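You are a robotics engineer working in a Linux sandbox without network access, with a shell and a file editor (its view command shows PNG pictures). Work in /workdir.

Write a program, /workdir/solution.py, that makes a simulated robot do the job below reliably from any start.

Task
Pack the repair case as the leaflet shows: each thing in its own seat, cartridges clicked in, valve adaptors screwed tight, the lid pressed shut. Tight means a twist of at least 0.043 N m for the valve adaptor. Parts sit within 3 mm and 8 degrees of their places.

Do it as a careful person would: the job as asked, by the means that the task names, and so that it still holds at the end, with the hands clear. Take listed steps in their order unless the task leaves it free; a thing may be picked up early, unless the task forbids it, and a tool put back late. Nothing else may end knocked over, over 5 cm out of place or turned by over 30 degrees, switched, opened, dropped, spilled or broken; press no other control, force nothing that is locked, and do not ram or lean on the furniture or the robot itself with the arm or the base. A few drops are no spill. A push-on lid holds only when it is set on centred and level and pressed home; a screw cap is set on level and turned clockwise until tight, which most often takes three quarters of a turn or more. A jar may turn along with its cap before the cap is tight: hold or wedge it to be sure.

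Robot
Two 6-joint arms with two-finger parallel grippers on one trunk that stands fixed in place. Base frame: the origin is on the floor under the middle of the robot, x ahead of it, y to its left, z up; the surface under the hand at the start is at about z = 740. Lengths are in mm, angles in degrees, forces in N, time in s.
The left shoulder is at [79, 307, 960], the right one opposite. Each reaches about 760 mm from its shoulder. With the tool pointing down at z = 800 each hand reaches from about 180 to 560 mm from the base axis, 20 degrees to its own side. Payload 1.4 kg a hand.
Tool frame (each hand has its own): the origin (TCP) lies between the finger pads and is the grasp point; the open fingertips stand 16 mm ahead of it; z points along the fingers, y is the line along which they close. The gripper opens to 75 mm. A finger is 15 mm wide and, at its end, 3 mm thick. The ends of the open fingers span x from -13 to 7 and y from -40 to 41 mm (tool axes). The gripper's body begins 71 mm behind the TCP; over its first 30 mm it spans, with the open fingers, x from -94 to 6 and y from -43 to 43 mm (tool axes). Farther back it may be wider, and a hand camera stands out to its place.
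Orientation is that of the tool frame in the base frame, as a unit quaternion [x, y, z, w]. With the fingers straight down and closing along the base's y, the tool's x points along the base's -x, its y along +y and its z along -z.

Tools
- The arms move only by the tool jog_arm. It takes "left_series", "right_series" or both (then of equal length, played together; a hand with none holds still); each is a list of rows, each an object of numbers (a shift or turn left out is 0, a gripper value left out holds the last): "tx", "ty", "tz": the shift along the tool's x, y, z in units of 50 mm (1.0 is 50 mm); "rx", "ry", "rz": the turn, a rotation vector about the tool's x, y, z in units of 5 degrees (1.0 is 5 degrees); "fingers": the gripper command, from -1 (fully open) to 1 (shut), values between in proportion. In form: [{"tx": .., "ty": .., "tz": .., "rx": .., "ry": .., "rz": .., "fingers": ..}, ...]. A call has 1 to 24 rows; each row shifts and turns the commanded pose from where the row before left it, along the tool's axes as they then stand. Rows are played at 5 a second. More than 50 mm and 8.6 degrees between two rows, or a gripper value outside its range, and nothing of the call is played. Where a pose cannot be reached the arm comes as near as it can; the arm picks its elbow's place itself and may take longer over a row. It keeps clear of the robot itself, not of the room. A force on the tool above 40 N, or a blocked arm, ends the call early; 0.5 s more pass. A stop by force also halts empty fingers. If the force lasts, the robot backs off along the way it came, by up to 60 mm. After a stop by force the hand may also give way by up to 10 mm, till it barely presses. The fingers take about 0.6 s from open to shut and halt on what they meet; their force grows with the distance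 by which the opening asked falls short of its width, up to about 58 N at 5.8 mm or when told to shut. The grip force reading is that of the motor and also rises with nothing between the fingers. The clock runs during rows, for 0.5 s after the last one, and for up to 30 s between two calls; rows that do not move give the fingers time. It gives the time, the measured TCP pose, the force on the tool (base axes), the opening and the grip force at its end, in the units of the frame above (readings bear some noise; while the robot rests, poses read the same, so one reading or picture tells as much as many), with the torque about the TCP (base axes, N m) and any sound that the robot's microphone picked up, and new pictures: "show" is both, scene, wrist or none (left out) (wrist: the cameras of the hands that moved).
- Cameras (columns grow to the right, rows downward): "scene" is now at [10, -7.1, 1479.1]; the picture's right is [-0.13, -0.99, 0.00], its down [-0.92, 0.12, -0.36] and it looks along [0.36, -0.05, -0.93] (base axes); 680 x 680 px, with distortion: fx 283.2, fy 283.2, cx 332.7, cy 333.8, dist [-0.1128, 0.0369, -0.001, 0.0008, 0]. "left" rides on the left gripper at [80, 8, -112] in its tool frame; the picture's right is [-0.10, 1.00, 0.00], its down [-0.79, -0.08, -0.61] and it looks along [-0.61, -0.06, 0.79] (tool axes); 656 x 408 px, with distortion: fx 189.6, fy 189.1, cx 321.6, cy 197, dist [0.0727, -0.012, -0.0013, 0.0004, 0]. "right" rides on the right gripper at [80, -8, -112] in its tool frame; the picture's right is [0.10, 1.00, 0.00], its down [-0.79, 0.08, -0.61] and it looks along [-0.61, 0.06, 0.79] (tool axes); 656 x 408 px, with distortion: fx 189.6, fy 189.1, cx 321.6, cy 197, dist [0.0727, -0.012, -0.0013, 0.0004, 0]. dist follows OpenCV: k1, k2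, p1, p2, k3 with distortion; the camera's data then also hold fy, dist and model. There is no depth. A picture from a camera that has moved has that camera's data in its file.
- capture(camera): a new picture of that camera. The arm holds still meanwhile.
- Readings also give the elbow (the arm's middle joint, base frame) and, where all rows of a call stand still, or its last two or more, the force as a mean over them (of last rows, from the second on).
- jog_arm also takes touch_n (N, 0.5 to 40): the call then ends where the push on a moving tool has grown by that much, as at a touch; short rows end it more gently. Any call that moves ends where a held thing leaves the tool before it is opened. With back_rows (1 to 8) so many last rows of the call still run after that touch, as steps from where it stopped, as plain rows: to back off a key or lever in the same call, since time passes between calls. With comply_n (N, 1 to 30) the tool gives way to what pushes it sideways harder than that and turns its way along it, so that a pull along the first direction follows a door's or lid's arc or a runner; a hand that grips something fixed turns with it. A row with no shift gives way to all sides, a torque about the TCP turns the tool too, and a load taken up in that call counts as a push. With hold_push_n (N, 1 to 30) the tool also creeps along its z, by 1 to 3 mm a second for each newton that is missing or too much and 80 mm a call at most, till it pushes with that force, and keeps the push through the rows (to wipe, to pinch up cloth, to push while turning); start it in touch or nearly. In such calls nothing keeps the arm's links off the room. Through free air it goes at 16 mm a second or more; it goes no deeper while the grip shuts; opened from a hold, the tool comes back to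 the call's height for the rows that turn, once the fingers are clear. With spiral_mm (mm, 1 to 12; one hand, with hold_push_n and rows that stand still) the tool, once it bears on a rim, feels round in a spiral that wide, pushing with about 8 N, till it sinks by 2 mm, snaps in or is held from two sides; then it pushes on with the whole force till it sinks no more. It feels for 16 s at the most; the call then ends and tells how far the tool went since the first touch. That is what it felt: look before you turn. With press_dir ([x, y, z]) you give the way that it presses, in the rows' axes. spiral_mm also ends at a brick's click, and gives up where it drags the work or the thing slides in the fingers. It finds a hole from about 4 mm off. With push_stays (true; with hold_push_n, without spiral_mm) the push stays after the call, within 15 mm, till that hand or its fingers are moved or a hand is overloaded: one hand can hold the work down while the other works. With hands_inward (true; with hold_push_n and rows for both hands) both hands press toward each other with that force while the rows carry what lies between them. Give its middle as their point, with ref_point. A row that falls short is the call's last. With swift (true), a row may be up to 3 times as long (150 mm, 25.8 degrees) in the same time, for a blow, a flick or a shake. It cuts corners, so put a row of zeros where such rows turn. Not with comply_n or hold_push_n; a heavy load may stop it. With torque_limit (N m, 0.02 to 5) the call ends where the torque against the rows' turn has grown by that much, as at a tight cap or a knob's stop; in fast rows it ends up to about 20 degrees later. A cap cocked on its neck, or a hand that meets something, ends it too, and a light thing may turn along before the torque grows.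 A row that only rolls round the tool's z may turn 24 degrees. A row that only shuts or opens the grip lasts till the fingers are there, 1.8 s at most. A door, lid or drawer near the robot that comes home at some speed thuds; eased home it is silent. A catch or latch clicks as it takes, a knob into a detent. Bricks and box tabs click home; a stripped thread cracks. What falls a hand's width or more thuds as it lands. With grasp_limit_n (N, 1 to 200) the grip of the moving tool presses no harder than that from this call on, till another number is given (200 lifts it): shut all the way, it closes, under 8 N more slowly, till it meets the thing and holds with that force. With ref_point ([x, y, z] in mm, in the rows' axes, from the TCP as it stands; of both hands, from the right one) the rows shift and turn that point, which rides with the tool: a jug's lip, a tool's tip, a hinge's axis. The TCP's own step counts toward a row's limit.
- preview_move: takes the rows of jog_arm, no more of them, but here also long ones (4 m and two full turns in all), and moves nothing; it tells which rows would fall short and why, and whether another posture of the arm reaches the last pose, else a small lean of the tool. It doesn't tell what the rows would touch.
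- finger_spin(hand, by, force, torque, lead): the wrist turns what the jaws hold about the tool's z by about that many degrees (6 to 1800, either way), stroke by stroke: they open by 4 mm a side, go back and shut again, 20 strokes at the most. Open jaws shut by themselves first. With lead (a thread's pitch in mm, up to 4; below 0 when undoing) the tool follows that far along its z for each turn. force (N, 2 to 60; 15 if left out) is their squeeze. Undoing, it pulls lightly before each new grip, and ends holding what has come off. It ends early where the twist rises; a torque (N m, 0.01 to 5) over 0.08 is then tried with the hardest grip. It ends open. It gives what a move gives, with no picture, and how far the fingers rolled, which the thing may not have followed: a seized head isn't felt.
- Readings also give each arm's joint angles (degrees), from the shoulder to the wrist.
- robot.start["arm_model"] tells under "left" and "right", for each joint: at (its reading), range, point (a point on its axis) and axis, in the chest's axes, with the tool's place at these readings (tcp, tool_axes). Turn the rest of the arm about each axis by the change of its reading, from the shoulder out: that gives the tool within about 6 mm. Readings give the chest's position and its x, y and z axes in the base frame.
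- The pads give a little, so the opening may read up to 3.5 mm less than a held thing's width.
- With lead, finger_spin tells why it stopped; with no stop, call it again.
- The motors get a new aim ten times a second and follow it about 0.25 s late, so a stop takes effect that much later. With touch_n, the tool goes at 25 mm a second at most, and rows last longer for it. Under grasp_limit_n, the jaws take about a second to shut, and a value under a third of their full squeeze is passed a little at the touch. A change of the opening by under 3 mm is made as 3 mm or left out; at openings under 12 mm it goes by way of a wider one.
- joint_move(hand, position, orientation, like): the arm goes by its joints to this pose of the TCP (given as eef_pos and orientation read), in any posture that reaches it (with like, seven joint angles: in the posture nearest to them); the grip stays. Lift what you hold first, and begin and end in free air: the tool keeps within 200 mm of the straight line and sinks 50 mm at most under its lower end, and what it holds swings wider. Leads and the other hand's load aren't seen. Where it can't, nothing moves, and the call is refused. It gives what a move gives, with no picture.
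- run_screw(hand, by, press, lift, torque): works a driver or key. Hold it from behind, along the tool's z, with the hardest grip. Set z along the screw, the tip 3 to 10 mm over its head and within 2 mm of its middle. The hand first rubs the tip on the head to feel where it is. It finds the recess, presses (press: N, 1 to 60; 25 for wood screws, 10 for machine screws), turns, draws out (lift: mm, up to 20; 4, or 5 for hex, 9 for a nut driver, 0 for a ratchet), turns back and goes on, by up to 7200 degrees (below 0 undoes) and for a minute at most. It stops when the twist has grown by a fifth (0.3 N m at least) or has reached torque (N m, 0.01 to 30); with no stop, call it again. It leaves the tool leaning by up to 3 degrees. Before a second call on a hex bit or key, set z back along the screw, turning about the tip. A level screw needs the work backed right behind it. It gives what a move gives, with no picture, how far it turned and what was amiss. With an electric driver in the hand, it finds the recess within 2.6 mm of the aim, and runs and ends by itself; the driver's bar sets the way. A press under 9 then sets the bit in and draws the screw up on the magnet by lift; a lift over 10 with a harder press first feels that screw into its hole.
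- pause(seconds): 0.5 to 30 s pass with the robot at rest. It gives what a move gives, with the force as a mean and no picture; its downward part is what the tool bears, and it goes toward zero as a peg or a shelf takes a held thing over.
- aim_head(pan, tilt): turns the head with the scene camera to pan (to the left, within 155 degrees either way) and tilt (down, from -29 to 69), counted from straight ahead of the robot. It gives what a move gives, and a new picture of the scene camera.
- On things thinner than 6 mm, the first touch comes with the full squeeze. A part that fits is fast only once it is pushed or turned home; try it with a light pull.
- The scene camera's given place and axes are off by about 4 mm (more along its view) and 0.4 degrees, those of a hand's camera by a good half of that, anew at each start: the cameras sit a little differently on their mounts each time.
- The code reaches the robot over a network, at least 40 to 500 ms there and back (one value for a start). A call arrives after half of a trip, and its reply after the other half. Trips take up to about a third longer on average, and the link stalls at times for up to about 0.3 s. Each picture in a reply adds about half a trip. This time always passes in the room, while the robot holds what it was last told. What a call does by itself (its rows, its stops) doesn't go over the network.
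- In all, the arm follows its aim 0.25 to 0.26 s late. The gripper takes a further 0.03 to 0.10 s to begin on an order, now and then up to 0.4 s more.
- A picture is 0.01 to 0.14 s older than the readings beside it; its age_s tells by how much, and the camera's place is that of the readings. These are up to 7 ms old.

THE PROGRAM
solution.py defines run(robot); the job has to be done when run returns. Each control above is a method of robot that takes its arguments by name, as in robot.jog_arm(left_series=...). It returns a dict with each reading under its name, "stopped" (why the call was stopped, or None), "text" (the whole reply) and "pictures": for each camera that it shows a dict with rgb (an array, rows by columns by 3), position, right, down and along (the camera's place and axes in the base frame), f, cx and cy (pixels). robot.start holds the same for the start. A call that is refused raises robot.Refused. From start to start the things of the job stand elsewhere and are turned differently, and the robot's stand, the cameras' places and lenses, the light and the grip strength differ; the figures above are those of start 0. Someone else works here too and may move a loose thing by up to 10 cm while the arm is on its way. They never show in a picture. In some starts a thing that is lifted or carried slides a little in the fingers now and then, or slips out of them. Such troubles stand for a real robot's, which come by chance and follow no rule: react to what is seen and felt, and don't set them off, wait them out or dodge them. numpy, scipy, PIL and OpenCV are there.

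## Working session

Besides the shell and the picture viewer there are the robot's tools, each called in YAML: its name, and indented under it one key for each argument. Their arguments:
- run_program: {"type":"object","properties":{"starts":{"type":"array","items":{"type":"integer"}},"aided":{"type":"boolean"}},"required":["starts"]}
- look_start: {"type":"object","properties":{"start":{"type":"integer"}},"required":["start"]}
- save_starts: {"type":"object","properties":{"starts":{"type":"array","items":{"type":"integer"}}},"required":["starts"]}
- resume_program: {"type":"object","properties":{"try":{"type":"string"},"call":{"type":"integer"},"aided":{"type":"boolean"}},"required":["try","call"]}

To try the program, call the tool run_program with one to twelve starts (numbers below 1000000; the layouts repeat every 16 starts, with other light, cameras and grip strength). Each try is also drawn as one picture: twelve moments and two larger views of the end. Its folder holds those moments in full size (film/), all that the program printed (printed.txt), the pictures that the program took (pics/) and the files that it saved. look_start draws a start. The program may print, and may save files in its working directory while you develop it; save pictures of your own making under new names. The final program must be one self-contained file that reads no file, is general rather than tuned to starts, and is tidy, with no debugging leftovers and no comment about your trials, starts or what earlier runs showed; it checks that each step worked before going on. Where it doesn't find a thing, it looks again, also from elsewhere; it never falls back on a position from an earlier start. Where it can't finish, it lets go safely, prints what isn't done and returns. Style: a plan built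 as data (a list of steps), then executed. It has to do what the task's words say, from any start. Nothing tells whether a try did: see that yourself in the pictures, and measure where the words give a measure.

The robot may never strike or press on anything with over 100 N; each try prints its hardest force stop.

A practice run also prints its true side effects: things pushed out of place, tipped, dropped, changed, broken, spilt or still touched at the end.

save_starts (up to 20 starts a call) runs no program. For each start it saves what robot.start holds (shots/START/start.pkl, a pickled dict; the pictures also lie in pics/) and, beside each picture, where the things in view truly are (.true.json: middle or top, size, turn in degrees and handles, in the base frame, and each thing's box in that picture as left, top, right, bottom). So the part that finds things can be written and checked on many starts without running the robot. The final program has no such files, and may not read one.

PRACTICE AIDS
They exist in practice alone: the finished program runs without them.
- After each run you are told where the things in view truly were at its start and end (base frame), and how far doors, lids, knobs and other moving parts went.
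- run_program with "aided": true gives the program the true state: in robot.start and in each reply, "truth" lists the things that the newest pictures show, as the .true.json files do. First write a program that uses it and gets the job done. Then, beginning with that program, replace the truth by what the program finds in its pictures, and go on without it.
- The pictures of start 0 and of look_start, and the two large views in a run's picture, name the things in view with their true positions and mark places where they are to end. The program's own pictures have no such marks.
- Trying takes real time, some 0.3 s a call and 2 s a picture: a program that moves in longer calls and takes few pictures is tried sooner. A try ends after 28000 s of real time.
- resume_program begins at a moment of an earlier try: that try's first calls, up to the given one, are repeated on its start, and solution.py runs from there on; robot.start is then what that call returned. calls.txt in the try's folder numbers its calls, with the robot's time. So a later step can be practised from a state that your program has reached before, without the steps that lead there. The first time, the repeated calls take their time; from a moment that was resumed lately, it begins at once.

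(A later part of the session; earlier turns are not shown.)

```bash
cd /workdir; wc -l src/*; ls runs | tail -20
```

```text
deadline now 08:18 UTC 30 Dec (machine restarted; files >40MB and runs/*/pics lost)
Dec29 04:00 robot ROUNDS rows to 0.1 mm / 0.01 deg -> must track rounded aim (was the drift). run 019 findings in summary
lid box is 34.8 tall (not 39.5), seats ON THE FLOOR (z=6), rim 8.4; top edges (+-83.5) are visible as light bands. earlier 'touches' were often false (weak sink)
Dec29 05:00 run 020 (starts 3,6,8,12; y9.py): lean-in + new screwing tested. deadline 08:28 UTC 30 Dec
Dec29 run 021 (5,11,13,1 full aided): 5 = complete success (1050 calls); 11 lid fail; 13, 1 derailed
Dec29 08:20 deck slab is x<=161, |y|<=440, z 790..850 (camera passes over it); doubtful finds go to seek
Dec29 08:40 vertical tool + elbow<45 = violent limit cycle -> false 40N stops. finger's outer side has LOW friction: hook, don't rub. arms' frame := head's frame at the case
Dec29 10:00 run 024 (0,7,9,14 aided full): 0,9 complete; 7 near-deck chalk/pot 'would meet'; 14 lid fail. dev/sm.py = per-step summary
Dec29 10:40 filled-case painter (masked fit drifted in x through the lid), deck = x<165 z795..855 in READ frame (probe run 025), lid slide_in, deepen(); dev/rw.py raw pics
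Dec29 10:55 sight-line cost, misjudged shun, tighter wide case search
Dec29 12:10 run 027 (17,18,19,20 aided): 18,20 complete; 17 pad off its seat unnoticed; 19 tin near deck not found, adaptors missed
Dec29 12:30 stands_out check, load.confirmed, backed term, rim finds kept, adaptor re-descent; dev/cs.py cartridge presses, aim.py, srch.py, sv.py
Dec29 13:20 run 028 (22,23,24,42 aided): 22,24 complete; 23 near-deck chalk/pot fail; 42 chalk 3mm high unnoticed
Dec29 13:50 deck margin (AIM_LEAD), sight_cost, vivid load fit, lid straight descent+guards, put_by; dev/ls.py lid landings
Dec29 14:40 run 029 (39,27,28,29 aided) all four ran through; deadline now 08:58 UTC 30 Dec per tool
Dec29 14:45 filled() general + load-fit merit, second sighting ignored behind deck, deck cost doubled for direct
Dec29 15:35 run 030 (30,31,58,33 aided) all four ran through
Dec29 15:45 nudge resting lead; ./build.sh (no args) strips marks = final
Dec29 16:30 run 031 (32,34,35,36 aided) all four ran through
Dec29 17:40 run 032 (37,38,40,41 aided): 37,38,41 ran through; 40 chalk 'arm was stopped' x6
   101 src/a_head.py
    84 src/b_mesh.py
    67 src/c_kin.py
   151 src/d_cam.py
   143 src/e_match.py
    84 src/f_case.py
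   165 src/g_parts.py
   211 src/g_search.py
   261 src/h_arm.py
    76 src/i_room.py
    57 src/j_calibrate.py
   146 src/k_grasp.py
   135 src/k_reach.py
   139 src/l_bench.py
   597 src/m_hands.py
   212 src/n_plan.py
  2629 total
028_start22
028_start23
028_start24
028_start42
029_start27
029_start28
029_start29
029_start39
030_start30
030_start31
030_start33
030_start58
031_start32
031_start34
031_start35
031_start36
032_start37
032_start38
032_start40
032_start41
```

```bash
cd /workdir; cat src/k_grasp.py src/k_reach.py
```

```text
# ---------------------------------------------------------------- choosing grasps

TILT_STEP = 7.5
RELAY_COST = 6.0
HOVER = 42.0
SIGHT_SPOTS = PINCH - np.outer(np.arange(22, 145, 5), LINE_OF_SIGHT)


def grasps_of(kind):
    """Tool poses in a thing's frame, in rows of growing tilt, and what each costs."""
    steps = 18 if kind.topples else 7
    along, side = np.array(kind.holds).T[..., None]
    tilt = TILT_STEP * np.arange(-steps, steps + 1)
    grasps = shift(along) @ turn_z(side) @ turn_y(-tilt) @ DOWN @ pose(-PINCH)
    tips = carry(grasps, FINGER_SPOTS)[..., 2].min(-1)
    height = np.where(np.abs(tilt) < 55, kind.tips - tips, kind.tips + 5)
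    return shift(z=height) @ grasps, np.abs(along) / 12 + 4 * (side == 90) + 0 * tilt


def grounded(tools, opening, ledge):
    """Tool poses raised or lowered till the fingertips touch the bench, or a ledge over it."""
    return shift(z=ledge - lowest(tools, finger_spots(opening))) @ tools


def skimming(tools, opening, terrain):
    """Tool poses raised or lowered till the fingers, open and closing, just clear the case's floor and what stands on it."""
    room = [terrain.room(carry(tools, finger_spots(opening - less)), True) for less in (0, 6, 12)]
    return shift(z=1 - np.min([*room, lowest(tools, finger_spots(opening)) - FLOOR], axis=0)) @ tools


def leaning(kind, corner, lengthwise, crosswise):
    """A thing's pose, in its own frame, when it is tipped up about a corner of its underside."""
    pivot = pose(corner * kind.size / 2)
    return pivot @ turn_y(corner[0] * lengthwise) @ turn_x(-corner[1] * crosswise) @ inverse(pivot)


def slant_of(tools):
    """How far the line of sight from the hand's camera to its fingertips is from straight down."""
    return np.degrees(np.arccos(np.minimum(-tools[..., 2, :3] @ LINE_OF_SIGHT, 1)))


def trembling(elbow):
    """The cost of a stretched arm."""
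    return (np.maximum(STEADY_ELBOW + 6 - elbow, 0) / 9) ** 2


def sight_costs(tools, terrain):
    """The costs of a thing and of the deck between the hand's camera and its fingertips."""
    line = carry(tools, SIGHT_SPOTS)
    behind = np.where((line[..., 2] < 858) & (np.abs(line[..., 1]) < 450), 171 - line[..., 0], 0).max(-1)
    return 5 * (terrain.room(line, tight=True) < 0), np.clip(2 * behind, 0, 40)


def rated(arm, tools, opening, terrain, leeway=0.0):
    """How awkward tool poses are for an arm, for rough and for fine work: infinite where it does not get there or meets something.

    A stretched arm trembles, and a camera that looks from the side does not tell how far off a thing is.
    """
    cost = np.full((2, *tools.shape[:-2]), np.inf)
    fit = (tools[..., 2, 2] < -0.6) & (np.abs(tools[..., 2, 1]) < 0.2)
    near, crowded = fit & (tools[..., 0, 3] < 290), np.zeros(fit.shape)
    hand = np.vstack([BODY_SPOTS, finger_spots(np.max(opening) + 8)[::4]])
    fit[near], crowded[near] = arm.crowding(tools[near], hand, 0) <= 2 * leeway, arm.crowding(tools[near], hand)
    slack = np.minimum(*(joint_room(arm.solve(shift(z=z) @ tools[fit])) for z in (0, HOVER))) + leeway
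    fit[fit], slack = slack > 3.5, slack[slack > 3.5]
    body, elbow = terrain.room(carry(tools[fit], BODY_SPOTS)) + leeway, arm.solve(tools[fit])[:, 2]
    opening = np.broadcast_to(opening, fit.shape)[fit]
    snug, wide, backed = (terrain.room(carry(tools[fit], finger_spots(opening + more) - [back, 0, 0]), tight=True) + 0.5
                          for more, back in ((0, 0), (8, 0), (0, 3.5)))
    rough = lean_of(tools[fit] @ DOWN) / 12 + 16 / slack + 25 / np.maximum(body, 2) + 1.5 * (wide < 0) - np.minimum(snug, 0)
    things, deck = sight_costs(tools[fit], terrain)
    rough += things + deck + np.minimum(crowded[fit] / 4, 3)
    rough = np.where((body > 2) & (snug > -1.5 - 3 * leeway), rough + trembling(elbow), np.inf)
    sideways = (np.maximum(slant_of(tools[fit]) - 45, 0) / 6) ** 2
    cost[:, fit] = rough, rough + deck + sideways + 5 * (backed < 0) + 2 * trembling(elbow - 6)
    return cost


def seat_costs(arm, kind, place, grasps, terrain, leeway=0.0):
    """How awkward it is to hold a thing in its seat, for each of its spins."""
    tools = place @ turn_z(np.reshape(kind.spins, (-1,) + (1,) * (grasps.ndim - 2))) @ grasps
    lean = lean_of(tools @ DOWN)
    cost = rated(arm, tools, kind.width_for(grasps) + 5, terrain, leeway)[1] + (lean / 14) ** 2
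    return np.where((kind is ADAPTOR) & (lean > 1 + 2 * leeway), np.inf, cost)


def seating_costs(arms, kind, place, terrain):
    """How awkward each grasp is for each arm at a seat."""
    return np.array([seat_costs(arm, kind, place, grasps_of(kind)[0], terrain).min(0) for arm in arms])


@dataclass
class Move:
    """Where an arm takes a thing and, unless it goes straight to its seat, where the tool sets it down and how it then rests."""
    cost: float
    arm: Arm
    take: np.ndarray
    leave: np.ndarray = None
    rest: np.ndarray = None


def plan_move(arms, thing, place, seating, terrain, rests, shunned=(), aside=False):
    """The next move on the cheapest way of a thing to its seat, by way of free places if need be or if it is to go aside."""
    kind = thing.kind
    grasps, grasp_cost = grasps_of(kind)
    spins, widths = turn_z(np.reshape(kind.spins, (-1, 1, 1))), kind.width_for(grasps)

    def table(arm, rest):
        tools = grounded(rest @ spins @ grasps, kind.width, kind.ledge)
        cost = grasp_cost + (rest is thing.pose) * np.maximum(slant_of(tools) - 62, 0) ** 2 / (2 * kind.span)
        if thing.astray and rest is thing.pose:
            tools = skimming(tools, widths + 12, terrain)
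            hold = lowest(thing.pose, kind.centre[None]) - lowest(tools, FINGER_SPOTS)
            cost = cost + (np.maximum(6 - hold, 0) / 2) ** 2
        cost = cost + rated(arm, tools, widths + 12, terrain)
        for other, tool in shunned:
            apart = to_six(inverse(tool) @ tools.reshape(-1, 4, 4)).reshape(*cost.shape[1:], 6)
            cost += 7 * (other is arm) * (norm(apart[..., :3]) < 30) * (norm(apart[..., 3:]) < 25)
        return cost.min(1), cost.argmin(1)

    def tables(rest):
        return map(np.array, zip(*(table(arm, rest) for arm in arms)))

    onward = np.stack([np.full_like(seating, np.inf), seating], 1)
    taking, take_spins = tables(thing.pose)
    if rests and (aside or (taking + onward).min() > seating.min() + RELAY_COST + 3):
        costs, rest_spins = map(np.array, zip(*map(tables, rests)))
        leans = np.arange(-2, 3) if kind is ADAPTOR else np.arange(-1, 2) if kind.topples else np.arange(1)
        tilts = np.clip(np.arange(costs.shape[-1])[:, None] + leans, 0, costs.shape[-1] - 1)
        detour = np.array([norm(rest[:2, 3] - thing.pose[:2, 3]) + norm(rest[:2, 3] - place[:2, 3]) for rest in rests]) / 400
        leaving = costs[:, :, 0][..., tilts] + 0.8 * np.abs(leans) + RELAY_COST + detour[:, None, None, None, None]
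        for _ in range(3):
            by_way = leaving + (costs + onward).min((1, 2, 3, 4))[:, None, None, None, None]
            onward[:, 0] = by_way.min((0, 4))
    total = taking + onward + np.reshape([0, np.inf if aside else 0], (2, 1, 1))
    if np.isinf(total.min()):
        return None
    which, direct, hold, tilt = best = np.unravel_index(total.argmin(), total.shape)
    move = Move(total[best], arms[which], thing.pose @ spins[take_spins[best], 0, 0] @ grasps[hold, tilt])
    if not direct:
        rest, lean = np.unravel_index(by_way[:, which, hold, tilt].argmin(), (len(rests), len(leans)))
        tilt, move.rest = tilts[tilt, lean], rests[rest]
        move.leave = move.rest @ spins[rest_spins[rest, which, 0, hold, tilt], 0, 0] @ grasps[hold, tilt]
    return move


# ---------------------------------------------------------------- bringing things within reach

CASE_SPOTS = spots_on(CASE_SHELL.only(CASE_SHELL.normals[:, 2] > 0.5), 16) - [0, 0, 8]
RIM_SPOTS = CASE_SPOTS[(np.abs(CASE_SPOTS[:, :2]) > np.subtract(CASE_HALF, 8)).any(1)]


def reaches(points):
    """How far points are from each arm's base."""
    return np.array([norm(points[..., :2] - arm_base(side)[:2]) for side in SIGNS])


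def place_for_case(bench):
    """Where the case serves the arms best, counting what it takes to drag it there."""
    here = np.append(bench.case[:2, 3], yaw_of(bench.case))
    steps = np.vstack([np.zeros(3), np.mgrid[260:600:15, -360:361:15, -24:25:12].reshape(3, -1).T - here * [1, 1, 0]])
    x, y, yaw = np.moveaxis(here + np.linspace(0.2, 1, 5)[:, None, None] * steps, -1, 0)
    ways = shift(x, y, BENCH_Z) @ turn_z(yaw)
    sound = cv2.erode(np.uint8(bench.firm & (bench.fixtures == 0)), disc(6))
    cost = np.where(on_map(sound, carry(ways[-1], RIM_SPOTS)).all(1), 5 + norm(steps * [1, 1, 2.5]) / 50, np.inf)
    cost[(on_map(bench.fixtures, carry(ways, RIM_SPOTS[::3])) > 0).any((0, 2))] = np.inf
    for thing in bench.loose():
        inside = np.abs(carry(inverse(ways), spots_on(thing.bulk, 60))[..., :2]) < np.add(CASE_HALF, 20)
        cost += inside.all(3).any((0, 2)) * (40 if thing.kind is LID else 4.5)
    cost[0] = 0
    for kind in KINDS.values():
        for thing, seat in zip(bench.loose(kind), kind.seats[::-1]):
            places = carry(ways[-1], seat[None, :3, 3])[:, 0]
            easy, leeway = {ADAPTOR: (450, 14), LID: (480, 35)}.get(kind, (450, 35))
            seating = (np.maximum(reaches(places) - easy, 0) / leeway) ** 2 + (np.maximum(245 - places[:, 0], 0) / 12) ** 2
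            cost += (seating + np.minimum((np.maximum(reaches(thing.centre) - 470, 0) / 60) ** 2, RELAY_COST)[:, None]).min(0)
    return ways[-1, cost.argmin()]


def wall_grasps():
    """Tool poses in the case's frame that pinch its wall."""
    x, y = np.subtract(CASE_HALF, WALL_THICK / 2)
    places = [shift(along, side * y) for side in (-1, 1) for along in range(-120, 121, 20)]
    places += [shift(side * x, along) @ turn_z(90) for side in (-1, 1) for along in range(-60, 61, 20)]
    tools = np.array([place @ turn_z(side) @ turn_y(tilt) @ DOWN @ pose(-PINCH)
                      for place in places for side in (0, 180) for tilt in range(-40, 41, 10)])
    return shift(z=FLOOR + 1.5 - carry(tools, FINGER_SPOTS)[..., 2].min(-1)) @ tools


def plan_drag(arms, bench, goal):
    """An arm, a grasp of the case's wall, and how far toward a goal they get the case."""
    grasps, terrain, bare = wall_grasps(), bench.terrain(), Terrain(bench.fixtures, [])
    for end in (between(bench.case, goal, share) for share in (1, 0.6, 0.3)):
        costs = np.array([rated(arm, bench.case @ grasps, 13, terrain)[0]
                          + sum(rated(arm, between(bench.case, end, share) @ grasps, 4, bare)[0] for share in (0.5, 1)) / 2
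                          for arm in arms])
        if np.isfinite(costs).any():
            which, grasp = np.unravel_index(costs.argmin(), costs.shape)
            return arms[which], grasps[grasp], end
    raise Trouble("no hand can take hold of the case")


@dataclass
class Pull:
    """The fingers' opening, a fingertip, the tool's pose with it on a thing, and the way that it then draws the thing."""
    cost: float
    arm: Arm
    opening: float
    tip: np.ndarray
    tool: np.ndarray
    way: np.ndarray

    def sweep(self, thing):
        """Points that the hand and the thing pass through."""
        points = np.vstack([carry(self.tool, BODY_SPOTS), carry(self.tool, finger_spots(self.opening)[::3]), spots_on(thing.bulk, 12)])
        return (points + np.linspace(0, 1, 8)[:, None, None] * self.way).reshape(-1, 3)


def fingertip_holds(thing, outward):
    """An opening, and tool poses that rest the lower fingertip on a thing, each with that tip and the way it draws best."""
    size, opening = thing.kind.size, FULL_OPENING
    places = carry(thing.pose, np.unique(np.mgrid[-1:2, -1:2, :1].reshape(3, -1).T * 0.26 * size * (size > 90), axis=0) + thing.kind.middle)
    places[:, 2] = BENCH_Z + on_map(Terrain(np.zeros(MAP_SHAPE, np.uint8), [thing.bulk]).tight, places)
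    number, heading, tilt, roll = np.array(list(itertools.product(range(len(places)), range(-180, 180, 12), range(8, 77, 4), (-90, 90)))).T
    turns = turn_z(outward + heading) @ turn_y(-tilt) @ DOWN @ turn_z(roll)
    tips = np.column_stack([0 * roll, -np.sign(turns[:, 2, 1]) * (opening / 2 + 2.8), np.interp(tilt, [8, 50], [15, 11])])
    return opening, pose(places[number]) @ turns @ pose(-tips), tips, (places[number] - thing.centre)[:, :2] / 12


def handle_hooks(lid):
    """The same for both fingertips hooked over the lid's handle."""
    side, skew, tilt = np.array(list(itertools.product((-90, 90), range(-30, 31, 10), range(0, 53, 4)))).T
    behind, tips = lid.pose @ turn_z(side), np.tile([-1.0, 0, 15], (len(side), 1))
    tools = behind @ shift(17 + tilt / 2.5, 0, LID_TOP + 2) @ turn_z(skew) @ turn_y(-tilt) @ DOWN @ pose(-tips)
    return 40.0, tools, tips, -60 * behind[:, :2, 0]


def plan_pull(arm, bench, thing, clearing_cost):
    """The best way for an arm to draw a thing toward its easy reach with its fingertips, or None. What rolls is drawn lengthwise."""
    def awkward(way):
        end = thing.centre + way
        return max(norm((end - base)[:2]) - 450, 0) / 12 + max(260 - end[0], 0) / 6 + max(30 - on_map(room, spots + way).min(), 0) / 3

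    def strains(tools):
        cost = np.where(terrain.room(carry(tools, finger_spots(opening)[::5]), True) > 0, strain(arm, tools, terrain), np.inf)
        fit = np.isfinite(cost)
        cost[fit] += sum(sight_costs(tools[fit], terrain)) + arm.crowding(tools[fit], finger_spots(opening)[::5])
        return cost

    base, spots, terrain = arm_base(arm.side), spots_on(thing.bulk, 12), bench.terrain(*bench.loose())
    room = cv2.distanceTransform(np.uint8((terrain.tight == 0) & bench.firm), cv2.DIST_L2, 3)
    opening, tools, tips, leads = handle_hooks(thing) if thing.kind is LID else fingertip_holds(thing, angle_of(*(thing.centre - base)[1::-1]))
    cost, pulls, rolls = strains(tools), [], thing.lying or thing.kind is CARTRIDGE
    for angle, length in itertools.product(range(0, 360, 15), (50, 90, 130)):
        way = turn_z(yaw_of(thing.pose, 2 * thing.lying) + angle)[:3, 0] * length
        if awkward(way) < awkward(np.zeros(3)) - 2 and on_map(room, spots + np.multiply.outer([0.6, 1], way)[:, None]).all():
            total = cost + norm(leads) - leads @ way[:2] / length + awkward(way) + rolls * length * abs(math.sin(math.radians(angle)))
            total[np.isfinite(total)] += strains(pose(way) @ tools[np.isfinite(total)]) / 2
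            pull = Pull(total.min(), arm, opening, tips[total.argmin()], tools[total.argmin()], way)
            pull.cost += sum(clearing_cost for other in bench.in_the_way(pull.sweep(thing)) if other is not thing)
            pulls.append(pull)
    return min((pull for pull in pulls if np.isfinite(pull.cost)), key=lambda pull: pull.cost, default=None)


def strain(arm, tools, terrain):
    """How awkward tool poses are, at any lean."""
    joints = arm.solve(tools)
    slack, cost = joint_room(joints), np.full(tools.shape[:-2], np.inf)
    fit = slack > 3
    body = terrain.room(carry(tools[fit], BODY_SPOTS))
    cost[fit] = np.where(body > 4, lean_of(tools[fit] @ DOWN) / 15 + 16 / slack[fit] + 25 / np.maximum(body, 4), np.inf)
    return cost + trembling(joints[..., 2])


def stroke_steps(arm, tools, terrain):
    """For vertical tool poses all round, at growing headings, how many clockwise steps the arm can take from each."""
    fit = np.isfinite(rated(arm, tools, ADAPTOR.width + 9, terrain, 2.5)[0]) & (arm.solve(tools)[:, 2] > 32)
    fit &= joint_room(arm.solve(tools)) > 5
    return np.cumprod([np.roll(fit, step) for step in range(len(tools))], axis=0).sum(0) - 1
```

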